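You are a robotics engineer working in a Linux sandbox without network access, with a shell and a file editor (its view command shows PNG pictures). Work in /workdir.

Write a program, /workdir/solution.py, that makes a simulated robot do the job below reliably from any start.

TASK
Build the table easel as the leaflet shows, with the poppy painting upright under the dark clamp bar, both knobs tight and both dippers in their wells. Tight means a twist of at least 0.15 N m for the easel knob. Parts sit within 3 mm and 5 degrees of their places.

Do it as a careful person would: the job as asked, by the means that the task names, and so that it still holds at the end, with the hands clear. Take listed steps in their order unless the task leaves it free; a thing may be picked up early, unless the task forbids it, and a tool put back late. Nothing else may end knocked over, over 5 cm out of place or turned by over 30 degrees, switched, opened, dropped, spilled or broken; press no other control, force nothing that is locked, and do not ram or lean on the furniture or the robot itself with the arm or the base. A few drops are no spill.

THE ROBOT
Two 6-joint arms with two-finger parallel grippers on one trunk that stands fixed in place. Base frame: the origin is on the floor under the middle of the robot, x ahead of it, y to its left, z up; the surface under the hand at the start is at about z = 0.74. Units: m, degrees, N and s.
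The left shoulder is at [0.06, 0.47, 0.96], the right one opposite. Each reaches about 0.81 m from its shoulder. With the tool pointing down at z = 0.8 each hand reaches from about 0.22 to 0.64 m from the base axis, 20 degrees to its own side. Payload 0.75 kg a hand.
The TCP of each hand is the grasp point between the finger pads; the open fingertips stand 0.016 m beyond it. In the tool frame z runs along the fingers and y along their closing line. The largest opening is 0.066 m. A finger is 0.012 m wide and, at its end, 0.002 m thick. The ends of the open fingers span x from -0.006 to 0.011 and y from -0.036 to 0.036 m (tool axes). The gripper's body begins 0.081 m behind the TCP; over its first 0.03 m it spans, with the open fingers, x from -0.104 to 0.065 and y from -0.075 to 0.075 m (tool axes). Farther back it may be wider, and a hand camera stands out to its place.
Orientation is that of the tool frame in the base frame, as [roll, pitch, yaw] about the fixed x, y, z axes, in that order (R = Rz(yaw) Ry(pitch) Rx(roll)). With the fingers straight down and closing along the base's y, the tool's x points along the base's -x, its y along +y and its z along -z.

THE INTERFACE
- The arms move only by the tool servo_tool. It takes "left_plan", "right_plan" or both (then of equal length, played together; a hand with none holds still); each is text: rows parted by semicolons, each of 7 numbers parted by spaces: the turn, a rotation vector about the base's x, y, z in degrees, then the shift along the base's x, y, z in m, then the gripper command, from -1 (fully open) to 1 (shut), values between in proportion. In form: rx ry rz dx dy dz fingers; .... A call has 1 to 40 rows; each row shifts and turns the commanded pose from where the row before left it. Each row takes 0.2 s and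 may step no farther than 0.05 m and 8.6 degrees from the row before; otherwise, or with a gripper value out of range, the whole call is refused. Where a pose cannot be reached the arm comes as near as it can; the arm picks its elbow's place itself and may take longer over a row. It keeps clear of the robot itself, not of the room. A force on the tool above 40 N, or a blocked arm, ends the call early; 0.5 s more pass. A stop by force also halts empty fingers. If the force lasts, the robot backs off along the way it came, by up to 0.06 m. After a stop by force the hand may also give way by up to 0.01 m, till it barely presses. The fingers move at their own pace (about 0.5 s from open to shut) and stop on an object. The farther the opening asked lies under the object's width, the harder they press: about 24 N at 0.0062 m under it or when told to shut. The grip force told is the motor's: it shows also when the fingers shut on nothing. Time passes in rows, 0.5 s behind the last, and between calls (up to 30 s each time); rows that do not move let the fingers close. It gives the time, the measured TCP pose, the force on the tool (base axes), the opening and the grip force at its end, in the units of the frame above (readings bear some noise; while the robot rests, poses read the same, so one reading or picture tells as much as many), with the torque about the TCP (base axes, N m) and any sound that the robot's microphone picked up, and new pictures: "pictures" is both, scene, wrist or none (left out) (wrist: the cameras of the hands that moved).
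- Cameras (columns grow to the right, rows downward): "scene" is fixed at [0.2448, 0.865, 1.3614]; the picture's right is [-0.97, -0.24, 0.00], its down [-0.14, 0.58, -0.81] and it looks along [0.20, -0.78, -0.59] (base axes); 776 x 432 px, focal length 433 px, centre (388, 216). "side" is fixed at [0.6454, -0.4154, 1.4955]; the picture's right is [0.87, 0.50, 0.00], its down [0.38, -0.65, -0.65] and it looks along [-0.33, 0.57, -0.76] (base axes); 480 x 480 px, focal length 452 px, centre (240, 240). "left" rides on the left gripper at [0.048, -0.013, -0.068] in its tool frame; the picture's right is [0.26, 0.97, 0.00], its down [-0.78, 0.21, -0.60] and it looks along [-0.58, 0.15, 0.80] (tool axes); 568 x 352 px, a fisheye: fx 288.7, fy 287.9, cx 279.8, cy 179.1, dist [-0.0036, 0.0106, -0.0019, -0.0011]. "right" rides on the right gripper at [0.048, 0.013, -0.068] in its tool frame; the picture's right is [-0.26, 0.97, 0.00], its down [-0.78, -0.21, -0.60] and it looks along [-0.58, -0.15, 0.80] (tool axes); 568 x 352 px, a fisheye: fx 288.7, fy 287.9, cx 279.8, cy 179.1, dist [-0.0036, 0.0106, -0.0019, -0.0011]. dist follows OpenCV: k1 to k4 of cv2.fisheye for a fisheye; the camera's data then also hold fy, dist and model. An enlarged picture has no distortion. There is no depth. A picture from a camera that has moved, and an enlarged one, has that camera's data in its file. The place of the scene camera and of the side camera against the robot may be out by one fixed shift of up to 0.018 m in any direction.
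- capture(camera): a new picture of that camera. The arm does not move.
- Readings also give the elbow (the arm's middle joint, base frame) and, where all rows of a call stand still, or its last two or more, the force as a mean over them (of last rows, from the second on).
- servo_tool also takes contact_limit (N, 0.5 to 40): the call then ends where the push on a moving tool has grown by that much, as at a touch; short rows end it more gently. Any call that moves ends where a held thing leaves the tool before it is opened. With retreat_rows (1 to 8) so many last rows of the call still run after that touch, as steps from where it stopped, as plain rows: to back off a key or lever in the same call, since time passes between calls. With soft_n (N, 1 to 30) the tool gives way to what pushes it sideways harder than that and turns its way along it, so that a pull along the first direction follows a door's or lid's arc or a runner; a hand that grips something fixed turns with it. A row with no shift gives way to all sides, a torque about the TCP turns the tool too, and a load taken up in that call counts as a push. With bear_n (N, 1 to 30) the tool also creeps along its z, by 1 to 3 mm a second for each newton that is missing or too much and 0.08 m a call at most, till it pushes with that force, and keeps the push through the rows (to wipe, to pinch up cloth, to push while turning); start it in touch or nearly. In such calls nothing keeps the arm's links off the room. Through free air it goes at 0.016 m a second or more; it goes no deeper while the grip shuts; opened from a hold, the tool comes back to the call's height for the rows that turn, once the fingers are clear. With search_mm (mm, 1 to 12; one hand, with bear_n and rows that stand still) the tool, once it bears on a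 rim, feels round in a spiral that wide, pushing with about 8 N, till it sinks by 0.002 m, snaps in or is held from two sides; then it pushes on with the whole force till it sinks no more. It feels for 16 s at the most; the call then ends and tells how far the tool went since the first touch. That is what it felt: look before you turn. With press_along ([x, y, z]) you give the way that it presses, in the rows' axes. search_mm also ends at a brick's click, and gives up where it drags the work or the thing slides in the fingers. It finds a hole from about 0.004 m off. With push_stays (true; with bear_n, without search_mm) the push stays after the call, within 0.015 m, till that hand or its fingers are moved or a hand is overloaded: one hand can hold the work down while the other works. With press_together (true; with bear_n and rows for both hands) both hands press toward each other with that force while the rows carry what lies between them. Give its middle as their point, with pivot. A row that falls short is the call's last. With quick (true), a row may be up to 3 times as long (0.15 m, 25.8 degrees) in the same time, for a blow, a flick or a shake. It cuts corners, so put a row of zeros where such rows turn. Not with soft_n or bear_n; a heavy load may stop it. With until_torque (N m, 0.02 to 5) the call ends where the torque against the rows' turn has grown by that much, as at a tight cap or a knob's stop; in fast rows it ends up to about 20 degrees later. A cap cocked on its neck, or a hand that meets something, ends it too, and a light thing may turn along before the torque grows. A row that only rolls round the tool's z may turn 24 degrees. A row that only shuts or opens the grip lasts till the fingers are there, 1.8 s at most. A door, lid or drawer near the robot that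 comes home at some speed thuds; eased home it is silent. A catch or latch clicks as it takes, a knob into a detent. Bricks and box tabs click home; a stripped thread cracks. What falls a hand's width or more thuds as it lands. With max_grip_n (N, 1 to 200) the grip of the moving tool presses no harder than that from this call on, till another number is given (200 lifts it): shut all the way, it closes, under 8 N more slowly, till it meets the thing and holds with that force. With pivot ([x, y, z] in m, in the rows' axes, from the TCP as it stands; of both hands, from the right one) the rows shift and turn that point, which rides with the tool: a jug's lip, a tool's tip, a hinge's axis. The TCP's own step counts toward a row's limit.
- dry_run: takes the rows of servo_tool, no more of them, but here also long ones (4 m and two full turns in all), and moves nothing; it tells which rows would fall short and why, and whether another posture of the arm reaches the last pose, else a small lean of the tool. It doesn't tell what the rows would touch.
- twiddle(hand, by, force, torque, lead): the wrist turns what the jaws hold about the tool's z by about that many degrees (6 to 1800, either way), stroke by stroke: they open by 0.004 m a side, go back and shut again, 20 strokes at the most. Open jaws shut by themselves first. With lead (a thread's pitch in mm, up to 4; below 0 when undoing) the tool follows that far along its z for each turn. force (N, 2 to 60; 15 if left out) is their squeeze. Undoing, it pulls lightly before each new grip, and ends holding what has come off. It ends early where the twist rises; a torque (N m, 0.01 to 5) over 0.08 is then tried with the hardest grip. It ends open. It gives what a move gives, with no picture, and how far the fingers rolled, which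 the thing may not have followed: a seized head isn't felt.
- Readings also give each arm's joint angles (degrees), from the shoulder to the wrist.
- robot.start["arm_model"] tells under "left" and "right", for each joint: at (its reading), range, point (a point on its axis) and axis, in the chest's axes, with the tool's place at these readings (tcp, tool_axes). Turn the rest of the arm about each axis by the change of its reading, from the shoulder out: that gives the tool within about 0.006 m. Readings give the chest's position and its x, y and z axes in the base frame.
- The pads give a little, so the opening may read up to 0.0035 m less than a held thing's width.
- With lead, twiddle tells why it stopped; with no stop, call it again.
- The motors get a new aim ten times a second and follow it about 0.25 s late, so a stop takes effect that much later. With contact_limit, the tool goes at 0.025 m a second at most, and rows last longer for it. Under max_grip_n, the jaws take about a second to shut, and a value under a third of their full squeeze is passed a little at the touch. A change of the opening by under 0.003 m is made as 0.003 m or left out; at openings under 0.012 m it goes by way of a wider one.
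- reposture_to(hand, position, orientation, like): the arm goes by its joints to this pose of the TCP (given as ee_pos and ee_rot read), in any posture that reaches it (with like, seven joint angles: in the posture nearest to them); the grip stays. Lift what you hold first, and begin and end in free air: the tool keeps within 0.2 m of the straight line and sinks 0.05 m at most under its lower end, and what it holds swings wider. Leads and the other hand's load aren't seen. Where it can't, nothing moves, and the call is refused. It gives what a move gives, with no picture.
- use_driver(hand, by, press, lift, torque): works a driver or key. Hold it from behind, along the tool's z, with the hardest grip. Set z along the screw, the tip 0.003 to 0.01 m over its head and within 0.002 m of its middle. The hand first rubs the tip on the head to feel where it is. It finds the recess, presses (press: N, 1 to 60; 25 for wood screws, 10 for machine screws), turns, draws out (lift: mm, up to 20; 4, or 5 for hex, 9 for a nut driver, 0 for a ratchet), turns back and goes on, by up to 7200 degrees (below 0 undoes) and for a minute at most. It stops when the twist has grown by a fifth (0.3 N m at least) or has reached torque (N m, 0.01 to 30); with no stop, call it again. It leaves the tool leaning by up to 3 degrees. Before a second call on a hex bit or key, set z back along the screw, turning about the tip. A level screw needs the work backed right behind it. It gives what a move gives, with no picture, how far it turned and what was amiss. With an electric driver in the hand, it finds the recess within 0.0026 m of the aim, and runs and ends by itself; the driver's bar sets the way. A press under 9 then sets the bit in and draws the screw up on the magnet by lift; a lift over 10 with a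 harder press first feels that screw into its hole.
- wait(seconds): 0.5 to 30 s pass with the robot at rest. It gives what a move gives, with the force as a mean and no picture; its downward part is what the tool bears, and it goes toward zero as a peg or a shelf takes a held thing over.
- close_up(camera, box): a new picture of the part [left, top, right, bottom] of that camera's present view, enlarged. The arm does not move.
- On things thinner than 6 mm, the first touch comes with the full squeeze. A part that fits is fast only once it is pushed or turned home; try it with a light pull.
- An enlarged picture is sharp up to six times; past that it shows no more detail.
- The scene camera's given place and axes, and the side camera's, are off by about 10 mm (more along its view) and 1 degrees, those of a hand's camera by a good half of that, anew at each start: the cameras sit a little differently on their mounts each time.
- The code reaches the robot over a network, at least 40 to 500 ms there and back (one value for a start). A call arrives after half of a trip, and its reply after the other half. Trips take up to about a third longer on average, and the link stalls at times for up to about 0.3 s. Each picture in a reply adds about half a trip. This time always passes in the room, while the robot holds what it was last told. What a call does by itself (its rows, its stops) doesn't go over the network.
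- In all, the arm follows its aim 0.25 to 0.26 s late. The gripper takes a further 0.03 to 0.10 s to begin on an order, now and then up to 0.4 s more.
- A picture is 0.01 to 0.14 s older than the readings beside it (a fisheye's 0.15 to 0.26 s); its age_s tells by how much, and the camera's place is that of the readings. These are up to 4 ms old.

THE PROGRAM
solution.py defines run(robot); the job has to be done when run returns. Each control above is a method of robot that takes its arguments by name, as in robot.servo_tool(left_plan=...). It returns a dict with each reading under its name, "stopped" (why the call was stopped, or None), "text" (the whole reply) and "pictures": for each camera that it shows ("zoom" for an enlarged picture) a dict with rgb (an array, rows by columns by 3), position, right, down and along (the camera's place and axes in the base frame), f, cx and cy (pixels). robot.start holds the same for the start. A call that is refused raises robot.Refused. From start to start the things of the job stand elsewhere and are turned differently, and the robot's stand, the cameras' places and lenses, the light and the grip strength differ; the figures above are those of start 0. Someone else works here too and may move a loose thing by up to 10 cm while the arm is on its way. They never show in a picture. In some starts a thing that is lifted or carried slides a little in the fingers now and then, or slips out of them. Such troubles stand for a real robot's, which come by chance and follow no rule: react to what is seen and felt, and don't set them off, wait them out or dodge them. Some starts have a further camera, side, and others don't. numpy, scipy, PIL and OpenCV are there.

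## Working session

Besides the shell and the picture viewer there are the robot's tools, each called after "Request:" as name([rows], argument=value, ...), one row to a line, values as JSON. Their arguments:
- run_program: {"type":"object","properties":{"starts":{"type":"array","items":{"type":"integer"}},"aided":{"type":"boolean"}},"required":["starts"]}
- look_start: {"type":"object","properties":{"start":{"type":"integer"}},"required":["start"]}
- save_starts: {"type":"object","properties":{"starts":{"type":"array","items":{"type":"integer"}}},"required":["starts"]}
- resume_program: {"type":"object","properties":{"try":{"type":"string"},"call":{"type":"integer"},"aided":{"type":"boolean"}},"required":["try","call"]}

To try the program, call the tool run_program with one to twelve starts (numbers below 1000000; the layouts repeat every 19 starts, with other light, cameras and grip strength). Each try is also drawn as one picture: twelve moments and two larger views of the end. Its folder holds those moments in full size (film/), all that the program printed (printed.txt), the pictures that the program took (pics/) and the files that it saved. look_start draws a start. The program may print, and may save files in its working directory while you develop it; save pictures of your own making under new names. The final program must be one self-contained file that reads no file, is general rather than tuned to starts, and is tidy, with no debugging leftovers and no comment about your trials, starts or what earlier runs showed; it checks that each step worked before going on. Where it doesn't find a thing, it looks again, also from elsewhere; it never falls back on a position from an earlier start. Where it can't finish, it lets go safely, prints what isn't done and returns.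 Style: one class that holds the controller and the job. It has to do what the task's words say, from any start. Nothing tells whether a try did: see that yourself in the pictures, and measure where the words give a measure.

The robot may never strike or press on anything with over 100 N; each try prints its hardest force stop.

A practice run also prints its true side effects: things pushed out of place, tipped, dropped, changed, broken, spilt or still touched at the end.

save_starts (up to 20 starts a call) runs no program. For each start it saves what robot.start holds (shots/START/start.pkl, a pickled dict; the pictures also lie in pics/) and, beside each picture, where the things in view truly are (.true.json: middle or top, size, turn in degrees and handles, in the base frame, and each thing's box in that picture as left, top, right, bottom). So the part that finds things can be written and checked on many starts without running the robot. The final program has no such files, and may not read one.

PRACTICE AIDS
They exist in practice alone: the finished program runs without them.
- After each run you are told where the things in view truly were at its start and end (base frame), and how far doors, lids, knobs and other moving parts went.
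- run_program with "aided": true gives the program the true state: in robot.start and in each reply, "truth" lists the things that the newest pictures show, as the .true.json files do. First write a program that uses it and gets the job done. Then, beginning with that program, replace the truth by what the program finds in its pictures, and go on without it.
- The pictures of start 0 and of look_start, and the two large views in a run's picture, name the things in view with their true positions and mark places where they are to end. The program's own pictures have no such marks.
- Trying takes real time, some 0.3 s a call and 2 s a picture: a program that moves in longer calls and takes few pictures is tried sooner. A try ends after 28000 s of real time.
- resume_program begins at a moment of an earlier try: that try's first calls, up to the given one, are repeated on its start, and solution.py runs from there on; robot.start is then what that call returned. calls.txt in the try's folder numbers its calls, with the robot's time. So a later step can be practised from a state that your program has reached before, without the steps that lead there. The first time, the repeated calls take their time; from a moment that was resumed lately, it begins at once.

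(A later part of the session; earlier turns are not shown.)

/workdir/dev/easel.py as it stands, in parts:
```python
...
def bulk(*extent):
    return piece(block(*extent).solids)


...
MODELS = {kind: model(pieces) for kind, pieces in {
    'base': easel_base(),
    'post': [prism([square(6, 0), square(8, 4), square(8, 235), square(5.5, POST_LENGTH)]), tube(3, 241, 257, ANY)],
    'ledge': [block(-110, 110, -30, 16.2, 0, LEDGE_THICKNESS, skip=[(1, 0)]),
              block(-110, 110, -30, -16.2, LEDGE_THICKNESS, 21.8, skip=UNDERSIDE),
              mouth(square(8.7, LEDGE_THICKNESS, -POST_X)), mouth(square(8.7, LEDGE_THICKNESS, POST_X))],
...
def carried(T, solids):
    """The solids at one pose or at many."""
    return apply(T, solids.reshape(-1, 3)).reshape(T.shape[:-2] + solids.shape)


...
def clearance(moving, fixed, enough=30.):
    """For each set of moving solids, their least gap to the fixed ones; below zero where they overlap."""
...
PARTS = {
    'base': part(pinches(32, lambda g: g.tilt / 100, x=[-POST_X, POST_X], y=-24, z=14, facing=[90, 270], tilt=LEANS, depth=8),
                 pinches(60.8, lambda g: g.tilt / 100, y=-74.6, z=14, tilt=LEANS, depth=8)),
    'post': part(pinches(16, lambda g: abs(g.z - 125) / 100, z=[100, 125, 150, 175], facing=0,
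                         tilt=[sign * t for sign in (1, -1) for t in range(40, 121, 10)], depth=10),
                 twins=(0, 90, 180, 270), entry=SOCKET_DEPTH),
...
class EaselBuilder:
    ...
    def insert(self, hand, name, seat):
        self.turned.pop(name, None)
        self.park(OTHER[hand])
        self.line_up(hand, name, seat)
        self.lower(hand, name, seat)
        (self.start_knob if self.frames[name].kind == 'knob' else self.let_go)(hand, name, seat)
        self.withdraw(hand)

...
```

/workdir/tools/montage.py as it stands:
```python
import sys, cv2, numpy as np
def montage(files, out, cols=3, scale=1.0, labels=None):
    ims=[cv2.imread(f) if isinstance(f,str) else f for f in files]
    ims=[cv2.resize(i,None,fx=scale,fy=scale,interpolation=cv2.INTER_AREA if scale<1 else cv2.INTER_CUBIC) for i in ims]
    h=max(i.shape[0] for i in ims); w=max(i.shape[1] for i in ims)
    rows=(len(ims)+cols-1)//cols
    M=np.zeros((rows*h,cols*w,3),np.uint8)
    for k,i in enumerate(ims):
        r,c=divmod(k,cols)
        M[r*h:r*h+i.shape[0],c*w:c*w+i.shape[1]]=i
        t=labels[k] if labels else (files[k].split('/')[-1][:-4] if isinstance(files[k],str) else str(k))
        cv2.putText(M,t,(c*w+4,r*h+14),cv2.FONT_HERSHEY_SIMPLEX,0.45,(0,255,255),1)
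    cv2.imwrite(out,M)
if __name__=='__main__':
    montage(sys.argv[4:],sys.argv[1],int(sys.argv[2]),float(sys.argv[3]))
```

```bash
cd /workdir; cat dev/logged.py tools/devsol.py tools/brief.sh; sed -n 1,200p dev/aid.py; grep -n "palm\|camera" src/20_shapes.py
```

```text
from aid import *
import traceback
class Logged(Debug):
    def say(s,*a): print('[%d]'%s.robot.n,*a,flush=True)
    record=None
    def view(s,camera,picture):
        if s.record is not None: s.record.append((camera,picture,{k:v for k,v in s.reply.items() if k not in('pictures','truth')}))
        return super().view(camera,picture)
    def survey(s):
        s.record=[]; super().survey()
        pickle.dump(dict(start=s.robot.start,views=s.record),open('views.pk','wb')); s.record=None
        s.say('things',' | '.join('%s %.0f %.0f %.0f %.0f'%(n,*apply(s.place(n),MODELS[s.frames[n].kind].middle),heading(s.place(n)[:3,2 if 'post' in n else 0])) for n in s.things()),'LOST',s.lost)
    def seek(s,views,name,kind):
        f=super().seek(views,name,kind); s.found=f; return f
    def relocate(s,views,name):
        r=super().relocate(views,name); f=s.found
        if r: s.say('   found',name,'%.2f'%f.score,'askew'*f.askew,np.round(apply(f.T,MODELS[s.frames[name].kind].middle)),'up',np.round(f.T[2,:3],2),'yaw %.0f'%heading(f.T[:3,2 if 'post' in name else 0]),len(views))
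        return r
    def register(s,view,names):
        r=super().register(view,names)
        if not r: s.say('   unregistered',view.camera,view.n)
        return r
    def search(s,views,names):
        s.say('search',names if len(names)<12 else 'all'); super().search(views,names); s.say('searched; lost',s.lost)
    def choose_site(s):
        s.rehearsing=True; s.merits=[]; t=time.process_time(); r=super().choose_site(); s.rehearsing=False
        s.say('site',r[:2,3].round(),'%.0f'%heading(r[:3,0]),np.round(s.merits,1).tolist(),'cpu %.0f'%(time.process_time()-t)); return r
    rehearsing=False
    def rehearse(s,site,to_beat):
        r=super().rehearse(site,to_beat); s.merits.append(r); return r
    def pick_up(s,plan):
        s.say('pick',plan.name,plan.hand,'skew',plan.skew,'merit %.2f'%plan.merit,plan.grip[:3,3].round(),plan.grip[:3,2])
        return super().pick_up(plan)
    def close_on(s,plan,*f,**k):
        off=untwist(s.relative(plan.name,plan.hand)@plan.grip); super().close_on(plan,*f,**k); s.grip=plan.grip; a=s.arms[plan.hand]; s.say('  closed',off.round(1),untwist(s.relative(plan.name,plan.hand)@plan.grip).round(1),'%.1f'%a.opening,s.reply[plan.hand+'_grasp_force'],'marks',a.marks and len(a.marks.uv))
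    def relabel(s,name,twin):
        super().relabel(name,twin); s.grip=inverse(twin)@s.grip
    def check_load(s,hand,*a):
        s.how=''; super().check_load(hand,*a); n=s.arms[hand].load; s.say('  load',s.how or 'kept',untwist(s.relative(n,hand)@s.grip).round(1),'blur %.1f'%s.blur(n,hand),'%.1f'%s.arms[hand].opening)
    how=''
    def track_load(s,hand,*a):
        n=s.arms[hand].load; T=s.frames[n].T; r=super().track_load(hand,*a); s.how+='lost' if not r else '' if s.frames[n].T is T else 'MOVED'; return r
    def measure_load(s,hand,view): s.how+='meas'; super().measure_load(hand,view)
    def seek_load(s,hand):
        n=s.arms[hand].load; T=s.frames[n].T; sc=s.score; got=[]
        def score(*a,**k): got.append(sc(*a,**k)); return got[-1]
        s.score=score
        try: r=super().seek_load(hand)
        finally: del s.score
        s.say('   seek load',r,'%.2f near %.2f'%(got[0].max(),got[0][560:660].max()),untwist(s.frames[n].T@inverse(T)).round()); return r
    def come_down(s,hand,name,seat):
        n=s.robot.n; super().come_down(hand,name,seat); s.say('      came',s.robot.n-n,s.error_at(name,seat@shift(z=PARTS[s.frames[name].kind].entry+1.5)).round(1))
    def on_stud(s,hand,name,seat):
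        e=s.error_at(name,seat).round(1); r=super().on_stud(hand,name,seat); s.say('  on stud',r,e,s.error_at(name,seat).round(1)); return r
    def glide(s,hand,goal,*a,**k):
        n=s.robot.n; r=super().glide(hand,goal,*a,**k)
        if n==s.robot.n: s.say('      glide refused',hand,step_between(s.place(hand),goal))
        return r
    def settle(s,hand,name,goal,*a,**k):
        n=s.robot.n; r=super().settle(hand,name,goal,*a,**k); A=s.arms[hand]; d=np.linalg.norm((links(hand,A.read+A.made_good)[3]-links(hand,A.read)[3])[:3,3])
        if d>5 or not r: s.say('      settle',name,r,s.robot.n-n,'made good %.1f'%d,untwist(inverse(goal)@s.place(name)).round(1))
        return r
    def send(s,hand,aims,touching=False,gone=np.zeros(6),**k):
        A=s.arms[hand]; before=np.r_[A.aim,A.read]; r=super().send(hand,aims,touching,gone,**k)
        with open('sends.txt','a') as f: print(s.robot.n,HANDS.index(hand),int(touching),int(r),int(bool(A.load)),len(aims),*np.round(np.r_[before,aims[-1],A.read,gone],2),file=f)
        return r
    def next_stop(s):
        r=super().next_stop()
        if r is not s.site: s.say('stopover',r[:2,3].round())
        return r
    def travel(s,hand,goal):
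        r=super().travel(hand,goal)
        if not r: s.say('      no travel',hand,s.joints(hand).round(),goal.round(),s.room(hand,np.array([s.joints(hand),goal])).round())
        return r
    def release(s,hand):
        f=sys._getframe(1)
        if f.f_code.co_name=='tighten':
            name,felt,free=(f.f_locals[k] for k in ('name','felt','free'))
            if len(felt)>1 or not felt or len(free)<4: s.say('   stroke',s.turned[name],np.round(felt,2).tolist(),'%.2f'%np.median(free),[round(a.opening,1) for a in s.arms.values()])
        super().release(hand)
    def persist(s,step,*args,**k):
        def traced(*a):
            try: step(*a)
            except (ValueError,LookupError): traceback.print_exc(file=sys.stdout); raise
        return super().persist(step if step in (s.survey,s.clear) else traced,*args,**k)
    def plan_strokes(s,name,seat):
        p=super().plan_strokes(name,seat)
        if not s.rehearsing and p: s.say('  strokes',p.hand,p.stroke,'lean %.0f'%np.degrees(np.arccos(-p.grip[2,2])),'%.2f'%p.merit,s.turned[name])
        return p
    def hand_over(s,giver,plan): s.say('handover',giver,plan.grip[:3,3].round(),plan.grip[:3,2]); return super().hand_over(giver,plan)
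    def set_down(s,hand,place): s.say('set down',place[:3,3].round(),'%.0f'%heading(place[:3,0])); return super().set_down(hand,place)
    def wiggle(s,hand,name,seat,h):
        n=s.robot.n; super().wiggle(hand,name,seat,h)
        if n!=s.robot.n: s.say('      wiggled',s.robot.n-n,s.error_at(name,seat).round(1))
    def calibrate(s,hand):
        T=s.frames[hand+' camera'].T; r=super().calibrate(hand); s.say('calibrated',hand,r,step_between(T,s.frames[hand+' camera'].T).round(1)); return r
    def peer(s,hand):
        n=s.arms[hand].load; k=s.frames[n].kind; T=s.relative(n,HOSTS[k]); r=super().peer(hand)
        if k in SMALL: s.say('  peer',r,(s.relative(n,HOSTS[k])-T)[:3,3].round(1),sd(s.doubt(n,HOSTS[k])),s.cur and s.cur[2])
        return r
    def check_facing(s,view,name):
        s.facing=None
        try: super().check_facing(view,name)
        finally:
            if s.facing: s.say('  facing',np.round(s.facing))
    def refit(s,name,seat): s.say('refit',name); return super().refit(name,seat)
    def inspect(s,hand,name,*a,**k):
        H=HOSTS[s.frames[name].kind]; T=s.relative(name,H); r=super().inspect(hand,name,*a,**k); s.say('  inspect',r,(s.relative(name,H)-T)[:3,3].round(1),sd(s.doubt(name,H))[3:],s.cur and s.cur[2]); return r
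    def slide(s,hand,name,seat,height,*a):
        super().slide(hand,name,seat,height,*a); s.say('      slid %.0f'%height,s.error_at(name,seat@shift(z=height)).round(1),s.reply[hand+'_force'])
    def lower(s,hand,name,seat):
        try: return super().lower(hand,name,seat)
        finally: s.say('  lowered',s.error_at(name,seat).round(1),s.reply[hand+'_force'])
    def check_seated(s,name,seat):
        r=super().check_seated(name,seat); s.say('  seated',r,untwist(inverse(seat)@s.frames[name].T).round(1),'| true z',' '.join('%s %.0f'%(t['name'].split()[1][:4],t['centre'][2]*1000) for t in s.robot.true if 'centre' in t and (t['centre'][2]>.8 and 'leaflet' not in t['name'] or 'dipper' in t['name']))); return r
    def go(s,first=0,last=99):
        out=sys.stdout; sys.stdout=open('log.txt','w',buffering=1)
        try:
            for i,(what,step,args) in enumerate(s.steps()):
                if first<=i<=last:
                    s.say('STEP',i,what); ok=s.persist(step,*args,attempts=s.attempts); s.checkpoint('s%d'%i)
                    if not ok: print('NOT DONE',what); break
            else: print('ALL DONE')
            for h in HANDS: s.persist(s.clear,h,attempts=2)
        except Exception: traceback.print_exc(file=sys.stdout)
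        s.flush()
        sys.stdout.close(); sys.stdout=out
        print(' | '.join(l.strip()[9*l.startswith('Setback'):][:70] for l in open('log.txt') if 'DONE' in l or 'etback' in l or 'Error' in l))
    attempts=6
import sys; sys.path.insert(0,'/workdir/dev')
from logged import *
def run(robot):
    Logged(robot).go()
#!/bin/bash
# brief.sh RUN start... : condensed log
r=$1; shift
for k in "$@"; do echo "--- $k"; grep -E "${P:-STEP|pick|lowered|seated|etback|!!|handover|set down|search|strokes|Error|DONE|refit|site|no travel|refused}" $(ls /workdir/runs/${r}_start$k/{log,printed}.txt 2>/dev/null | head -1) | sed -E "s/'//g; s/ +/ /g; s/\(the readings.*//" | cut -c1-${W:-150} | uniq | head -n ${N:-60}; done
import pickle,sys,time,os,glob
os.environ.setdefault('OMP_NUM_THREADS','1'); os.environ.setdefault('OPENBLAS_NUM_THREADS','1')
from easel import *
np.set_printoptions(suppress=True,precision=2,linewidth=200)
cv2.setNumThreads(1)
def load(f): return pickle.load(open(f,'rb'))
def truth_poses(truth):
    out={};n={}
    for t in truth:
        m=t['name']
        if 'centre' not in t or 'size' not in t: continue
        c=np.array(t['centre'])*1000; fl=lambda z,*o: shift(c[0],c[1],z)@turn(Z,t.get('yaw',0))@shift(*o)
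        if 'base' in m: k,T='base',fl(740)
        elif 'board' in m: k,T=('right board' if t['size'][2]>.03 else 'left board'),fl(740)
        elif 'post' in m: k,T='post',fl(c[2])@turn(X,-90)@shift(z=-130)
        elif 'head' in m: k,T='head rail',fl(c[2]-7)
        elif 'ledge' in m: k,T='ledge',fl(c[2]-11,0,7,0)
        elif 'clamp' in m: k,T='clamp bar',fl(c[2])@turn(X,-t['tilt'])@shift(0,4,-6.3)
        elif 'knob' in m: k,T='knob',fl(c[2]-9)
        elif 'dipper' in m: k,T='dipper',fl(c[2]-20)
        elif 'poppy' in m: k,T='painting',fl(c[2]-75)
        else: continue
        n[k]=n.get(k,0)+1
        out[k+(' %d'%n[k] if k in('post','knob','dipper') else '')]=(k,T)
    return out
def seed_truth(b,truth,noise=0):
    for name,(k,T) in truth_poses(truth).items():
        d=spread([0,0,2],[5,5,0]) if 'board' in k or k=='base' else spread([2,1,1],[4,.3,4],(0,0,130)) [[1,0,2,3,4,5]][:,[1,0,2,3,4,5]]*0+spread([.2,1.5,.3],[4,.3,4],(0,0,130)) if k=='post' else spread([6 if k=='clamp bar' else .5,.3,2],[4,4,.4+2*(k=='clamp bar')])
        if noise: T=T@twist(b.random.multivariate_normal(np.zeros(6),d)*noise)
        b.add(name,'table',inverse(b.place('table'))@T,d,k)
def draw(b,v,names,scale=1.):
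    im=cv2.resize(cv2.cvtColor(v.picture['rgb'],cv2.COLOR_RGB2BGR),None,fx=scale,fy=scale,interpolation=cv2.INTER_CUBIC)
    for n in names:
        l=b.outline_in(v,n)
        if not len(l.uv): continue
        off,st=edges_across(v,l,4); hit=(st*np.exp(-.5*(off/np.maximum(.25*l.scale,.8)[:,None])**2)).max(1)>.2
        for u,h in zip(l.uv,hit): cv2.circle(im,tuple(int(x) for x in (u*scale-.5)*16),20,(0,220,0) if h else (0,0,255),-1,cv2.LINE_AA,4)
    return im
sys.path.insert(0,'/workdir/tools')
from montage import montage
COL=[(255,0,0),(0,160,0),(0,0,255),(200,0,200),(0,160,200),(0,0,0)]
def plot(series,xl,yl,w=250,h=220,title='',gx=1,gy=.5,lines=False):
    im=np.full((h,w,3),255,np.uint8); f=lambda x,y:(int((x-xl[0])/(xl[1]-xl[0])*w),int(h-(y-yl[0])/(yl[1]-yl[0])*h))
    for x in np.arange(np.ceil(xl[0]/gx),xl[1]/gx)*gx: cv2.line(im,f(x,yl[0]),f(x,yl[1]),(220,)*3 if x else (150,)*3)
    for y in np.arange(np.ceil(yl[0]/gy),yl[1]/gy)*gy: cv2.line(im,f(xl[0],y),f(xl[1],y),(220,)*3 if y else (150,)*3)
    for k,(xs,ys) in enumerate(series):
        p=[f(x,y) for x,y in zip(xs,ys)]
        for a in p: cv2.circle(im,a,2,COL[k%6],-1)
        if lines and p: cv2.polylines(im,[np.array(p)],False,COL[k%6])
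    cv2.putText(im,title,(3,12),0,.4,(0,0,0)); cv2.rectangle(im,(0,0),(w-1,h-1),(0,0,0)); return im
class Counter:
    def __init__(s,robot,n=0): s.true=[]; s.r=robot; s.n=n; s.start=robot.start; s.Refused=robot.Refused
    def __getattr__(s,k):
        f=getattr(s.r,k)
        def g(**kw):
            r=f(**kw); s.n+=1; s.true=r.pop('truth',None) or s.true
            odd=[l for l in r['text'].split('\n') if (':' not in l[:22] and 'joints allow' not in l and 'hardest press' not in l or 'as far as' in l or 'sound' in l or 'hear' in l) and k in('servo_tool','wait')]
            if r.get('stopped') or 'as far as' in r['text'] or 'leant' in r['text'] or any(w in r['text'] for w in('thud','crack','click','sound')): print('  !! call',s.n,k,r.get('stopped'),[l for l in odd if l!=r.get('stopped')])
            return r
        return g
class Debug(EaselBuilder):
    keep=True
    def __init__(s,robot,ckpt=None):
        if ckpt:
            s.__dict__.update(load(ckpt)); s.robot=Counter(robot,s.calls); s.note(robot.start)
            for a in s.arms.values(): a.marks=getattr(a,'marks',None); a.skewed=getattr(a,'skewed',None); a.made_good=np.zeros(6); a.force=getattr(a,'force',200)
        else: super().__init__(Counter(robot))
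        s.cur=None
    def checkpoint(s,tag):
        s.flush(); s.calls=s.robot.n; d={k:v for k,v in s.__dict__.items() if k not in('robot','reply','cur','record')}
        pickle.dump(d,open(f'ck_{tag}.pk','wb')); print(f'== {tag} call {s.calls} t={s.reply["time_s"]:.0f} cpu={time.process_time():.0f}')
    def flush(s):
        if s.cur and s.keep:
            v,im,tags=s.cur
            for i,t in enumerate(tags): cv2.putText(im,t,(3,26+12*i),0,.4,(0,0,255))
            cv2.imwrite('v%04d_%s.jpg'%(v.n,v.camera),im)
        s.cur=None
    def view(s,camera,picture):
        s.flush(); v=super().view(camera,picture); v.n=s.robot.n; s.cur=(v,cv2.cvtColor(picture['rgb'],cv2.COLOR_RGB2BGR),[]); return v
    def align(s,v,name,*a,**k):
        r=super().align(v,name,*a,**k)
        if s.cur and s.cur[0] is v and r is not None and s.keep:
            s.cur[2].append('%s %.2f'%(name,r)); l=s.outline_in(v,name)
            for u in l.uv: cv2.circle(s.cur[1],tuple(int(x) for x in (u-.5)*16),16,(0,220,0) if r>=.6 else (0,0,255),-1,cv2.LINE_AA,4)
        return r
    def truth(s,*words):
        r=s.robot.capture(camera='scene')
        for t in r.get('truth',[]):
            if any(w in t['name'] for w in words): print('   truth',{k:v for k,v in t.items() if k!='size'})
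def sd(C): return np.sqrt(np.diag(C))
def offline(ck):
    b=Debug.__new__(Debug); b.__dict__.update(load(ck)); b.cur=None; b.keep=False; return b
82:def palm(side):
129:    'finger+': finger(1), 'finger-': finger(-1), 'left palm': palm(-1), 'right palm': palm(1),
```

```bash
cd /workdir; sed -n 60,178p src/20_shapes.py; grep -n "^def " src/10_geometry.py src/20_shapes.py; sed -n '/^def clearance/,/^def /p' src/20_shapes.py
```

```text
def hoop(centre, radius, up, outward, material=WOOD, count=24):
    axes = turn(Z, np.arange(count) * 360 / count)[:, :3, :3]
    return piece(edges=[(centre + radius * R[:, 0] - .01 * R[:, 1], centre + radius * R[:, 0] + .01 * R[:, 1],
                         up * Z, outward * R[:, 0], 0., material) for R in axes])


def tube(radius, z0, z1, material):
    half = (radius - .2) / np.sqrt(2)
    core = np.r_[square(half, z0), square(half, z1)]
    return piece([core, apply(turn(Z, 45), core)], tubes=[(radius, z0, z1, material)])


def finger(side):
    def ring(x0, x1, y0, y1, z):
        return rectangle(x0, x1, *sorted([side * y0, side * y1]), z)
    return [prism([ring(-19.1, 18.5, 5, 23.9, -34), ring(-1.45, 8.5, 0, 1.6, 16)], BLACK, skip=UNDERSIDE),
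            piece([np.r_[ring(-31, 32, 5, 26, -48), ring(-22, 21, 4, 23, -34.5)],
                   np.r_[ring(-31, 32, 5, 26, -74), ring(-31, 32, 5, 26, -48)]])]


def palm(side):
    return [bulk(-35, 35, -77, 77, -103, -74), bulk(-35, 20, -22, 22, -142, -103), bulk(-116, -35, -23, 23, -142, -98),
            bulk(20, 70, 13 * side - 14, 13 * side + 14, -103, -69), bulk(-30, 30, -30, 30, -225, -142)]


def easel_base():
    parts = [block(-91, 91, -105, -44.2, 2, 22, bevel=0),
             block(-59, 59, 71.7, 97.8, 2, 17.5, skip=[(0, 1), (0, 3), (1, 1), (1, 3), 0, 1, 2, 3])]
    for side, well in zip((-1, 1), WELLS):
        socket = joined([block(-15.6, 15.6, -15.6, 15.6, -50, 0), mouth(square(8.15, 0))])
        parts += [block(POST_X * side - 16, POST_X * side + 16, -44.2, 104.6, 2, 22, skip=[(0, 0), (1, 0), 0, 1]),
                  hoop(np.r_[well[:2, 3], 22], 21.55, 1, -1), placed(socket, MAST @ shift(POST_X * side))]
    return parts


def model(pieces):
    """Joins the pieces and spreads sample points over their edges."""
    whole, samples = joined(pieces), []
    for a, b, m, n, bevel, material in whole.edges:
        length = np.linalg.norm(b - a)
        count = int(np.clip(np.sqrt(length), 1, 24))
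        samples += [np.r_[a + (b - a) * (k + .75) / (count + .5), (b - a) / length, m, n, bevel, material]
                    for k in range(count)]
    half = np.ptp(whole.solids, axis=(0, 1)) / 2
    corners = np.array(samples)[:, :3] if samples else np.concatenate(whole.solids)
    return Record(samples=np.reshape(samples, (-1, 14)), tubes=whole.tubes, solids=np.array(whole.solids),
                  middle=(corners.min(0) + corners.max(0)) / 2, radii=np.hypot(np.roll(half, 1), np.roll(half, 2)))


SLAB = block(-120, 120, -160, 160, 2, BOARD_TOP, BOARD)
MODELS = {kind: model(pieces) for kind, pieces in {
    'base': easel_base(),
    'post': [prism([square(6, 0), square(8, 4), square(8, 235), square(5.5, POST_LENGTH)]), tube(3, 241, 257, ANY)],
    'ledge': [block(-110, 110, -30, 16.2, 0, LEDGE_THICKNESS, skip=[(1, 0)]),
              block(-110, 110, -30, -16.2, LEDGE_THICKNESS, 21.8, skip=UNDERSIDE),
              mouth(square(8.7, LEDGE_THICKNESS, -POST_X)), mouth(square(8.7, LEDGE_THICKNESS, POST_X))],
    'painting': [block(-100, 100, -2, 2, 0, PAINTING_HEIGHT, ANY, 0)],
    'clamp bar': [block(-95, 95, -24, 16.2, 0, 19.8), block(-25, 25, -24, -16, -7, 0, skip=TOPSIDE),
                  mouth(square(8.7, 19.8, -POST_X)), mouth(square(8.7, 19.8, POST_X))],
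    'head rail': [block(-92, 92, -12, 12, 0, HEAD_THICKNESS)]
    + [hoop(np.array([x, 0, HEAD_THICKNESS]), 3.75, 1, -1, count=12) for x in (-POST_X, POST_X)],
    'knob': [tube(13.8, 1.7, 17.2, BLACK), hoop(1.7 * Z, 13.8, -1, 1, BLACK), hoop(17.2 * Z, 13.8, 1, 1, ANY),
             bulk(-5, 5, -5, 5, 0, 1.7)],
    'dipper': [tube(20, 0, 38, ANY), hoop(0 * Z, 20, -1, 1, ANY), hoop(39.5 * Z, 21, 1, 1, ANY)],
    'left board': [SLAB] + [block(-110, 70, y - 5.2, y + 5.2, BOARD_TOP, 25.2, skip=UNDERSIDE) for y in (-60, 60)],
    'right board': [SLAB, block(-50, 50, 122.6, 147.4, BOARD_TOP, 39, skip=UNDERSIDE)]
    + [block(x - 5.2, x + 5.2, -67, 56, BOARD_TOP, 25.2, skip=UNDERSIDE) for x in (-40, 40)],
    'finger+': finger(1), 'finger-': finger(-1), 'left palm': palm(-1), 'right palm': palm(1),
    'upper arm': [bulk(-30, 30, -35, 35, -30, UPPER_ARM + 25), bulk(-30, 90, -35, 35, UPPER_ARM - 30, UPPER_ARM + 30)],
    'forearm': [bulk(-25, 25, -35, 35, -25, FOREARM + 20)],
}.items()}


# ---------------------------------------------------------------- solids

FACES = np.array([[0, 3, 2, 1], [4, 5, 6, 7], [0, 1, 5, 4], [1, 2, 6, 5], [2, 3, 7, 6], [3, 0, 4, 7]])
EDGES = np.array([[0, 1], [1, 2], [0, 4], [2, 6]])


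def carried(T, solids):
    """The solids at one pose or at many."""
    return apply(T, solids.reshape(-1, 3)).reshape(T.shape[:-2] + solids.shape)


def face_normals(solids):
    corners = solids[:, FACES]
    return unit(np.cross(corners[:, :, 2] - corners[:, :, 0], corners[:, :, 3] - corners[:, :, 1]))


def hidden(points, eye, solids):
    """Which points a solid hides from the eye. One that the eye lies in or on hides nothing."""
    normals = face_normals(solids)
    levels = (normals * solids[:, FACES[:, 0]]).sum(-1)
    near = (points @ normals.reshape(-1, 3).T).reshape(len(points), -1, 6) - levels
    far = normals @ eye - levels
    share = near / np.where(np.abs(near - far) < 1e-9, 1e-9, near - far)
    enter = np.where(near > 0, np.where(far > 0, 2, share), 0).max(-1)
    leave = np.where((near <= 0) & (far > 0), share, 1).min(-1)
    return ((enter < leave) & (far.max(-1) > 12)).any(-1)


def clearance(moving, fixed, enough=30.):
    """For each set of moving solids, their least gap to the fixed ones; below zero where they overlap."""
    low, high = moving.min(2)[:, :, None], moving.max(2)[:, :, None]
    apart = np.maximum(fixed.min(1) - high, low - fixed.max(1)).max(-1)
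    gaps, pairs = np.full(len(moving), enough), np.argwhere(apart < enough)
    for start in range(0, len(pairs), 2000):
        case, i, j = pairs[start:start + 2000].T
        A, B = moving[case, i], fixed[j]
        a, b = (S[:, EDGES[:, 1]] - S[:, EDGES[:, 0]] for S in (A, B))
        axes = np.concatenate([face_normals(A), face_normals(B), unit(np.cross(a[:, :, None], b[:, None])).reshape(-1, 16, 3)], 1)
        a, b = A @ axes.transpose(0, 2, 1), B @ axes.transpose(0, 2, 1)
        gap = np.maximum(a.min(1) - b.max(1), b.min(1) - a.max(1))
        np.minimum.at(gaps, case, np.where(np.abs(axes).sum(-1) > .9, gap, -np.inf).max(1))
    return gaps


src/10_geometry.py:22:def unit(v):
src/10_geometry.py:26:def pose(rotation, place):
src/10_geometry.py:32:def shift(x=0., y=0., z=0.):
src/10_geometry.py:36:def turn(axis, degrees):
src/10_geometry.py:42:def turned(rotation_vectors):
src/10_geometry.py:46:def inverse(T):
src/10_geometry.py:51:def apply(T, points):
src/10_geometry.py:55:def twist(change):
src/10_geometry.py:60:def untwist(T):
src/10_geometry.py:64:def step_between(A, B):
src/10_geometry.py:69:def blend(A, B, share):
src/10_geometry.py:74:def adjoint(T):
src/10_geometry.py:80:def spread(turning=0., shifting=0., pivot=(0, 0, 0)):
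src/10_geometry.py:86:def heading(direction):
src/10_geometry.py:90:def wrap(degrees):
src/10_geometry.py:94:def grid(*axes):
src/10_geometry.py:111:def links(hand, q):
src/10_geometry.py:120:def joint_twists(hand, q):
src/10_geometry.py:128:def solve_arm(hand, T):
src/10_geometry.py:141:def joint_room(q):
src/10_geometry.py:147:def dead_band(hand, q):
src/10_geometry.py:153:def read_pose(reply, hand):
src/10_geometry.py:158:def read_joints(reply, hand):
src/20_shapes.py:14:def rectangle(x0, x1, y0, y1, z):
src/20_shapes.py:18:def square(half, z, x=0):
src/20_shapes.py:22:def piece(solids=(), edges=(), tubes=()):
src/20_shapes.py:27:def joined(pieces):
src/20_shapes.py:31:def placed(part, T):
src/20_shapes.py:37:def prism(rings, material=WOOD, bevel=0., skip=()):
src/20_shapes.py:50:def block(x0, x1, y0, y1, z0, z1, material=WOOD, bevel=1., skip=()):
src/20_shapes.py:54:def bulk(*extent):
src/20_shapes.py:58:def mouth(ring):
src/20_shapes.py:62:def hoop(centre, radius, up, outward, material=WOOD, count=24):
src/20_shapes.py:68:def tube(radius, z0, z1, material):
src/20_shapes.py:74:def finger(side):
src/20_shapes.py:82:def palm(side):
src/20_shapes.py:87:def easel_base():
src/20_shapes.py:97:def model(pieces):
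src/20_shapes.py:141:def carried(T, solids):
src/20_shapes.py:146:def face_normals(solids):
src/20_shapes.py:151:def hidden(points, eye, solids):
src/20_shapes.py:163:def clearance(moving, fixed, enough=30.):
def clearance(moving, fixed, enough=30.):
    """For each set of moving solids, their least gap to the fixed ones; below zero where they overlap."""
    low, high = moving.min(2)[:, :, None], moving.max(2)[:, :, None]
    apart = np.maximum(fixed.min(1) - high, low - fixed.max(1)).max(-1)
    gaps, pairs = np.full(len(moving), enough), np.argwhere(apart < enough)
    for start in range(0, len(pairs), 2000):
        case, i, j = pairs[start:start + 2000].T
        A, B = moving[case, i], fixed[j]
        a, b = (S[:, EDGES[:, 1]] - S[:, EDGES[:, 0]] for S in (A, B))
        axes = np.concatenate([face_normals(A), face_normals(B), unit(np.cross(a[:, :, None], b[:, None])).reshape(-1, 16, 3)], 1)
        a, b = A @ axes.transpose(0, 2, 1), B @ axes.transpose(0, 2, 1)
        gap = np.maximum(a.min(1) - b.max(1), b.min(1) - a.max(1))
        np.minimum.at(gaps, case, np.where(np.abs(axes).sum(-1) > .9, gap, -np.inf).max(1))
    return gaps
```

```bash
cd /workdir; grep -n "STEP 9" -A42 runs/057_start121/log.txt | cut -c1-220; tail -30 runs/057_start121/printed.txt | cut -c1-300
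```

```text
141:[388] STEP 9 fitting the painting
142-[388] pick painting right skew -10 merit 2.52 [  3.  -0. 146.] [ 0.  0. -1.]
143-[403]   closed [10.1 -0.1 -0.1 -0.   2.1 -0.5] [ 9.1  0.2  0.1 -0.   1.7 -0.9] 5.1 7.9 marks None
144-[411]   closed [ 9.1  0.2  0.1 -0.   1.7 -0.9] [ 0.1  0.3  0.1 -0.1  0.   0. ] 3.0 32.9 marks 17
145-[411]   load meas [ 0.1  0.3  0.1 -0.1  0.   0. ] blur 1.4 3.0
146-[414]   load kept [ 0.1  0.3  0.1 -0.1  0.   0. ] blur 6.2 3.0
147-[423]   load meas [ 0.1  0.4  0.2  0.3  0.  -0.2] blur 1.6 3.0
148-[429]   load meas [ 0.   0.4  0.2  0.4  0.  -0.2] blur 1.6 3.0
149-[432]   inspect True [ 0.7  0.8 -0.5] [0.79 0.49 0.5 ] ['base 0.89', 'ledge 0.89', 'post 1 0.92', 'painting 0.75', 'painting 0.83']
150-[435]   inspect True [ 0.6 -0.4 -0.1] [0.49 0.36 0.48] ['base 0.85', 'ledge 0.91', 'post 1 0.84', 'painting 1.00']
151-[443]   load meas [ 0.   0.4  0.1 -0.   0.1 -0.9] blur 1.8 3.0
152-[448]       came 13 [-0.  -0.  -0.  -0.1  0.6 -0.8]
153-[449]       slid 8 [ 0.   0.2  0.1 -2.8  0.9 -4.9] [0.4, -0.3, 0.9]
154-[450]       slid -1 [ 0.1 -0.1  0.1 -0.1 -0.4  1.8] [-2.5, -5.0, 5.4]
155-[452]   load kept [ 0.   0.4  0.1 -0.   0.1 -0.9] blur 4.7 3.0
156-[453]       slid -2 [-0.3 -0.2  0.2  0.2 -0.5  2.7] [1.5, 4.6, 13.7]
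157-[453]   lowered [-0.3 -0.2  0.2  0.2 -0.5  0.7] [1.5, 4.6, 13.7]
158-[460]   inspect True [3.8 0.  0.6] [1.21 0.42 0.94] ['base 0.98', 'ledge 0.90', 'post 1 0.78', 'painting 0.88']
159-[463]   inspect True [-1.8 -1.2  0.8] [1.13 0.61 1.51] ['base 0.93', 'ledge 0.89', 'post 1 0.80', 'painting 0.69', 'painting 0.80']
160-[466]   inspect True [-0.9  0.1 -1.6] [1.01 0.53 1.27] ['base 0.92', 'post 1 0.79', 'ledge 0.91', 'painting 1.00']
161-[466]   seated True [-0.8 -0.3 -0.   1.1 -1.   0. ] | true z post 896 dipp 769 post 896 dipp 769 ledg 815 pain 893
162-== s9 call 466 t=778 cpu=179
163-[466] STEP 10 fitting the clamp bar
164-[466] pick clamp bar right skew 0 merit 2.90 [ 2. -4. 19.] [ 0.17  0.   -0.98]
165-[471]   facing [33. 34.]
166-[482]   closed [-0.1 -0.1  0.2  0.5 -0.3 -0.5] [ 0.1 -0.2  0.2  0.3 -0.  -0.5] 39.1 33.4 marks 33
167-[485]   load kept [ 0.1 -0.2  0.2  0.3 -0.  -0.5] blur 2.0 39.1
168-[490]   load kept [ 0.1 -0.2  0.2  0.3 -0.  -0.5] blur 2.3 39.1
169-[492]   load kept [ 0.1 -0.2  0.2  0.3 -0.  -0.5] blur 2.5 39.1
170-[495]   facing [84. 62.]
171-[495]   inspect True [-0.7 -0.1 -0.9] [1.11 0.84 0.49] ['painting 0.87', 'post 1 0.80', 'post 2 0.72', 'clamp bar 0.88', 'clamp bar 0.88', 'clamp bar 0.78']
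172-[498]   facing [95. 66.]
173-[498]   inspect True [-0.2 -0.2 -0.4] [0.82 0.82 0.45] ['painting 0.83', 'painting 0.74', 'post 1 0.67', 'post 2 0.84', 'clamp bar 0.97', 'clamp bar 0.98', 'clamp bar 0.79']
174-[501]   load kept [-0.4 -0.2  0.3  0.7 -0.1 -0.8] blur 1.2 39.1
175-[506]       came 8 [-0.   0.1 -0.  -0.5  0.2  0.2]
176-[507]       slid 61 [ 0.5 -0.1 -0.1 -0.4  0.9 -2.8] [1.6, 2.8, 2.9]
177-[508]       slid 55 [ 0.3 -0.1  0.4  0.1  1.  -1.6] [1.5, 1.9, 2.8]
178-[510]   load kept [-0.4 -0.2  0.3  0.7 -0.1 -0.8] blur 1.5 39.1
179-[511]       slid 45 [ 0.4 -0.2  0.4 -0.1  1.5 -2.8] [1.4, 3.7, 2.4]
180-[512]       slid 35 [ 0.2 -0.  -0.  -1.  -0.9  1.1] [1.4, 1.3, 2.6]
181-[513]       slid 25 [ 0.3 -0.2  0.1  1.   0.9 -0.3] [0.2, 1.4, 2.6]
182-[515]   load kept [-0.4 -0.2  0.3  0.7 -0.1 -0.8] blur 1.7 39.1
183-[516]       slid -1 [ 0.2 -0.4  0.1  0.2  0.1  0.9] [1.4, 3.3, 13.3]
the post 2 caught on its way down | ALL DONE
```

```bash
cd /workdir; ls runs/057_start121 | head -30; ls runs/057_start121 | grep -E "v04[3-7]"; ls tools dev; tail -5 runs/057_start121/calls.txt | cut -c1-200
```

```text
calls.txt
ck_s0.pk
ck_s1.pk
ck_s10.pk
ck_s11.pk
ck_s12.pk
ck_s13.pk
ck_s14.pk
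ck_s15.pk
ck_s2.pk
ck_s3.pk
ck_s4.pk
ck_s5.pk
ck_s6.pk
ck_s7.pk
ck_s8.pk
ck_s9.pk
film
film.png
log.txt
pics
printed.txt
sends.txt
solution.py
v0003_left.jpg
v0006_left.jpg
v0009_left.jpg
v0014_right.jpg
v0017_right.jpg
v0020_right.jpg
v0432_left.jpg
v0435_left.jpg
v0439_right.jpg
v0441_scene.jpg
v0443_side.jpg
v0452_right.jpg
v0460_left.jpg
v0463_left.jpg
v0466_left.jpg
v0471_right.jpg
v0477_right.jpg
dev:
__pycache__
aid.py
aided.py
bench.py
bot.py
cal1.py
cal2.py
cal3.py
cal4.py
caldata.pkl
cart.py
col.py
easel.py
exp.py
exp_p.py
eyes.pkl
far1.py
far2.py
fr.py
fr2.py
fr3.py
fr4.py
fs1.py
fs2.py
geo.py
geo2.pkl
geo2.py
geo3.pkl
geo3.py
k1.py
k2.py
kin.py
lab.py
lay.py
layouts.py
loads.py
logged.py
marks.py
mounts.pkl
p1.py
p2.py
r1.py
r2.py
rack.py
reach.py
s10.py
s5.py
s6.py
s7.py
s8.py
s9.py
shapefit.py
shapes.py
shapes_p.py
site1.py
site2.py
site3.py
slids.py
sv.py
sv2.py
t1.py
t2.py
t3.py
t4.py
tv.py
vision.py
why1.py
why2.py

tools:
__pycache__
brief.sh
build.sh
devsol.py
lint.py
montage.py
sub.py
1059 1872.8 s servo_tool
1060 1874.0 s wait
1061 1874.1 s close_up
1062 1878.7 s servo_tool
1063 1883.3 s servo_tool
```

```bash
cd /workdir; python3 tools/montage.py view/m.png 3 1.0 runs/057_start121/v0432_left.jpg runs/057_start121/v0435_left.jpg runs/057_start121/v0460_left.jpg runs/057_start121/v0463_left.jpg runs/057_start121/v0466_left.jpg runs/057_start121/v0495*.jpg; ls runs/057_start121/film runs/057_start121/*.json 2>/dev/null | head -20
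```

```text
runs/057_start121/film:
00_0s.png
01_33s.png
02_132s.png
03_214s.png
04_294s.png
05_459s.png
06_629s.png
07_970s.png
08_1140s.png
09_1333s.png
10_1645s.png
11_1883s.png
```

View /workdir/view/m.png

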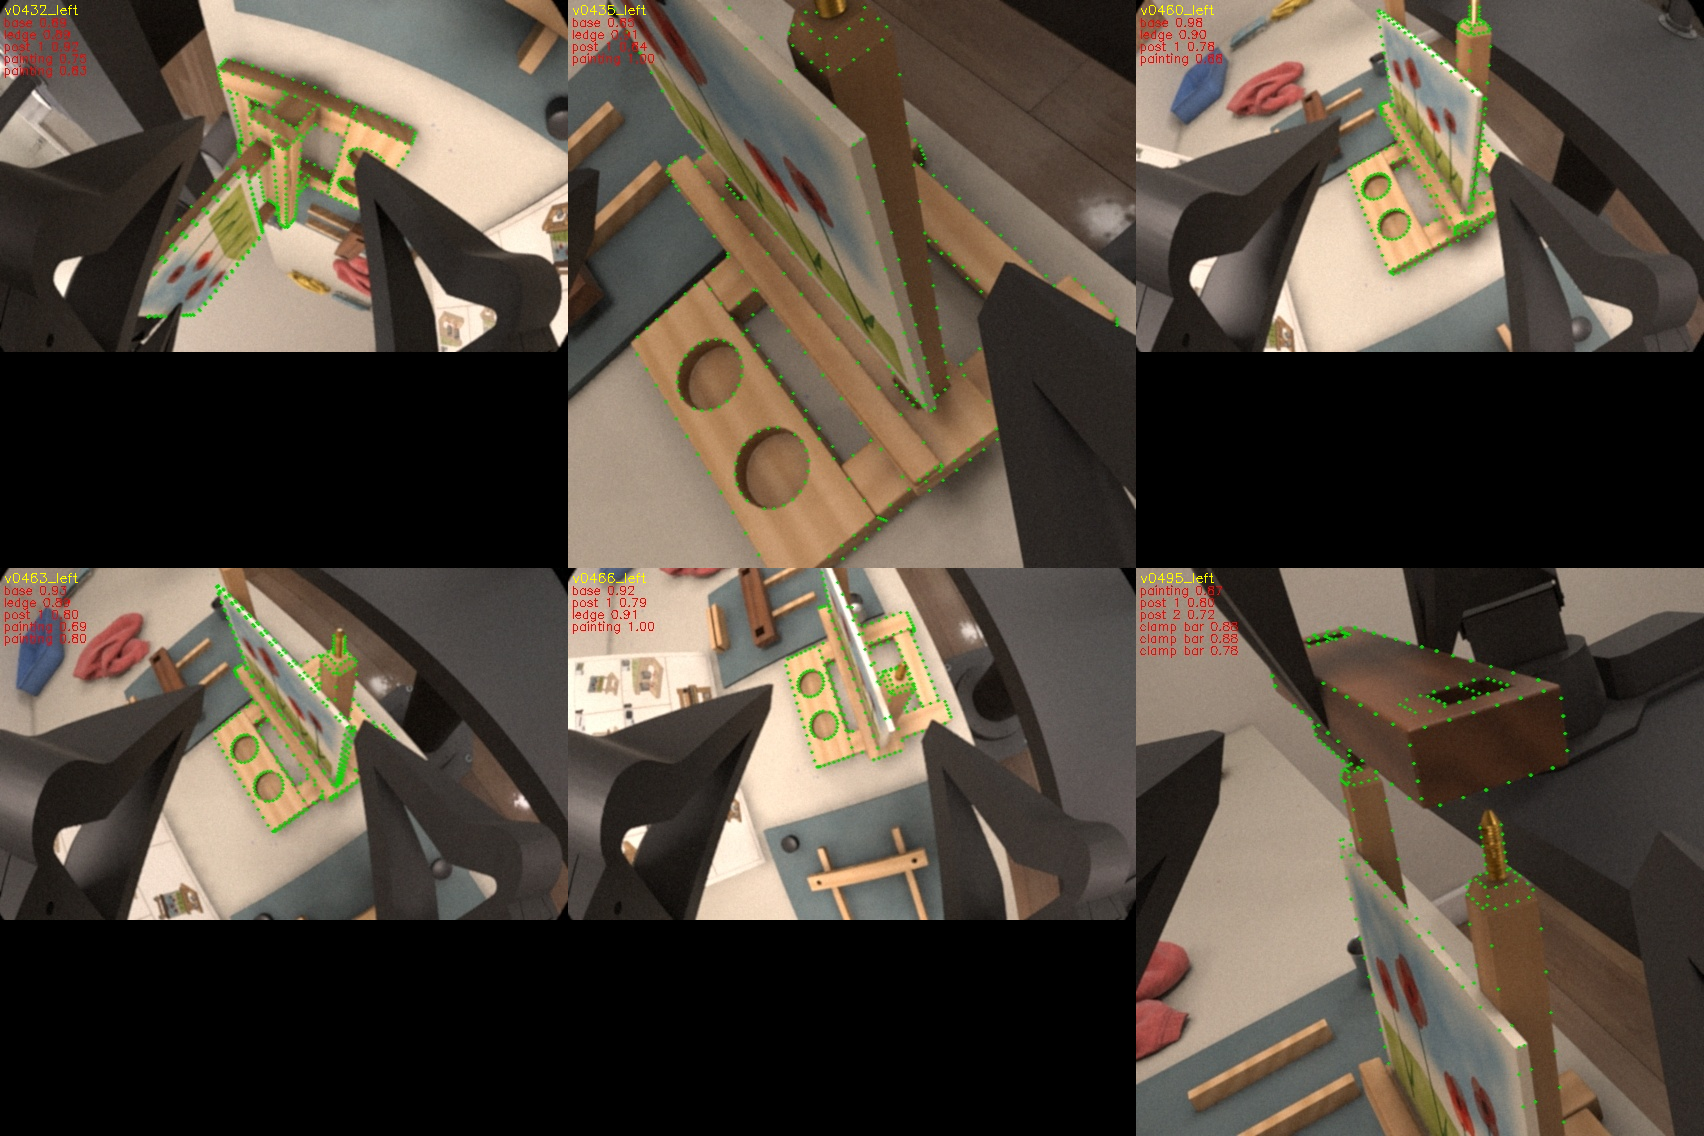

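```bash
cd /workdir/dev; cat > /tmp/cam.py <<'E'
import sys; sys.path.insert(0,'/workdir/dev')
from aid import *
cam=np.array(bulk(47,49,-14,14,-69,-67).solids)
for k,p in PARTS.items():
    g=clearance(carried(p.poses,cam),MODELS[k].solids,100.)
    own=clearance(carried(p.poses,np.concatenate([MODELS['left palm'].solids])),MODELS[k].solids,30.)
    ok=own>1.5
    print(k,len(g),ok.sum(),np.histogram(g[ok],[-99,10,20,25,30,35,40,50,60,200])[0])
E
python3 /tmp/cam.py; grep -n "handover" -A12 ../runs/057_start117/log.txt | cut -c1-200 | head -50
```

```text
base 78 58 [ 4  6  4  2 12  2 10  8 10]
post 72 66 [ 1  3  1  0  7  1  8  8 37]
ledge 234 186 [  2  12   0  18   2   0  14  22 116]
painting 368 328 [  8  16   4  14  16   4  22  38 206]
clamp bar 468 398 [  0  20   2  12  22  14  20  44 264]
head rail 117 102 [ 1  2  5  1  0  9  1 11 72]
knob 19 19 [ 0  0  0  0  0  0  0  0 19]
dipper 13 13 [ 0  0  0  0  0  0  0  2 11]
111:[377] handover right [-96.  -7.  15.] [ 0.77  0.   -0.64]
112-[380]   load kept [ 0.9  0.4  1.   0.2 -0.  -0.8] blur 2.6 45.2
113-[393]   closed [ 0.  -0.3  0.1 -0.7  0.7 -0.6] [ 0.2 -0.5  0.2 -0.7  0.2 -1.4] 45.2 32.2 marks 25
114-[398]   load kept [ 0.2 -0.5  0.2 -0.7  0.2 -1.4] blur 5.5 45.2
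115-[402]   load kept [ 0.2 -0.5  0.2 -0.7  0.2 -1.4] blur 5.9 45.2
116-[404]   load kept [ 0.2 -0.5  0.2 -0.7  0.2 -1.4] blur 6.2 45.2
117-[407]   inspect True [ 0.2 -0.3 -2.5] [1.05 1.24 0.52] ['post 1 0.84', 'post 1 0.82', 'post 2 0.73', 'ledge 0.89']
118-[410]   inspect True [-0.  -0.5 -0.7] [0.9  1.08 0.48] ['post 1 0.81', 'post 1 0.81', 'post 2 0.82', 'ledge 0.96']
119-[413]   load kept [-0.1 -0.   0.9 -0.6  0.  -1.4] blur 2.0 45.2
120-[418]       came 8 [-0.2  0.3  0.1 -0.  -0.4 -1.1]
121-[419]       slid 225 [ 0.1  0.1 -0.1  0.3  0.4 -1.8] [0.4, -1.5, 0.7]
122-[420]       slid 219 [-0.  -0.2 -0.3  0.4  0.5 -0.9] [0.2, -1.2, 1.2]
123-[422]   load kept [-0.1 -0.   0.9 -0.6  0.  -1.4] blur 2.5 45.2
--
146:[467] handover right [ -4.   0. 145.] [ 0.17 -0.   -0.98]
147-[476]   load MOVEDmeas [-0.2 -0.3 -0.1  0.6 -0.3  0.4] blur 1.5 3.2
148-[491]   closed [ 0.1 -0.1  0.4 -0.2 -0.2  0.2] [ 0.1  0.   0.1  0.3  0.1 -0.2] 3.2 32.1 marks None
149-[501]   load meas [ 0.2 -0.   0.2  0.3  0.1 -0.1] blur 1.2 3.2
150-[510]   load meas [-0.5 -0.1 -0.1 -0.  -0.   0.2] blur 1.3 3.2
151-[516]   load meas [-0.8 -0.1 -0.1 -0.  -0.   0.2] blur 1.3 3.2
152-[519]   inspect True [-0.7  0.5 -1.1] [0.36 0.5  0.37] ['base 0.94', 'ledge 1.00', 'painting 0.96']
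153-[522]   inspect True [-0.2 -0.2 -0.6] [0.33 0.37 0.36] ['ledge 0.97', 'base 1.00', 'post 1 0.94', 'painting 0.95']
154-[529]   load meas [-0.2 -0.1  0.1 -0.1  0.  -0.1] blur 1.3 3.2
155-[549]       came 27 [-0.1  0.1  0.  -1.1 -0.2  0.5]
156-[550]       slid 8 [ 0.2  0.  -0.1 -0.2  1.2 -0.5] [0.9, -0.4, 3.1]
157-[551]       slid -1 [-0.  -0.2 -0.   0.9  0.4  1.6] [0.8, 0.3, 4.5]
158-[557]   load meas [-0.1 -0.2  0.1 -0.1  0.1  0.2] blur 1.5 3.2
--
168:[583] handover right [-26.  -4.  18.] [ 0.87  0.   -0.5 ]
169-[586]   load kept [-0.2  0.4  0.2  1.1 -0.  -1.6] blur 2.2 39.2
170-[590]   facing [31. 30.]
171-[597]   closed [-0.3  0.   0.1 -0.6 -0.1  0.1] [-1.3 -2.5 -0.1 -1.3 -0.  -0.6] 39.2 32.2 marks None
172-[602]   load meas [-1.3 -2.5 -0.1 -1.3 -0.  -0.6] blur 7.2 39.2
173-[606]   load meas [  1.1   6.   -1.4 -16.8   0.8  45.6] blur 2.3 39.2
174-[609]   load MOVED [  1.7   7.8  -1.3 -15.4   0.4  48.9] blur 3.5 39.2
175-[612]   facing [36. 28.]
176-[612]   inspect True [-0.2 -0.1 -1.2] [ 5.68  5.71 11.21] ['painting 0.82', 'painting 0.78', 'post 2 0.70', 'post 1 0.84', 'clamp bar 0.25', 'clamp bar 0.74', 'clamp bar 0.71', 'clamp bar 0.61']
177-[615]   inspect False [ 0.2  0.5 -1.3] [ 5.66  5.69 11.21] ['painting 1.00', 'post 2 0.85', 'post 1 0.91', 'clamp bar 0.22', 'clamp bar 0.30']
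178-[618]   inspect False [-0.1 -0.1 -0.5] [ 5.66  5.68 11.21] ['painting 0.98', 'post 2 0.83', 'post 1 0.83', 'clamp bar 0.30', 'clamp bar 0.19']
179-[621]   inspect False [ 0.  -0.  -0.2] [ 5.66  5.68 11.21] ['painting 0.96', 'post 2 0.85', 'post 1 0.94', 'clamp bar 0.39', 'clamp bar 0.35']
180-[624]   inspect False [-0.1 -0.  -0.1] [ 5.65  5.68 11.21] ['painting 0.98', 'post 2 0.78', 'post 1 0.83', 'clamp bar 0.30', 'clamp bar 0.32']
```

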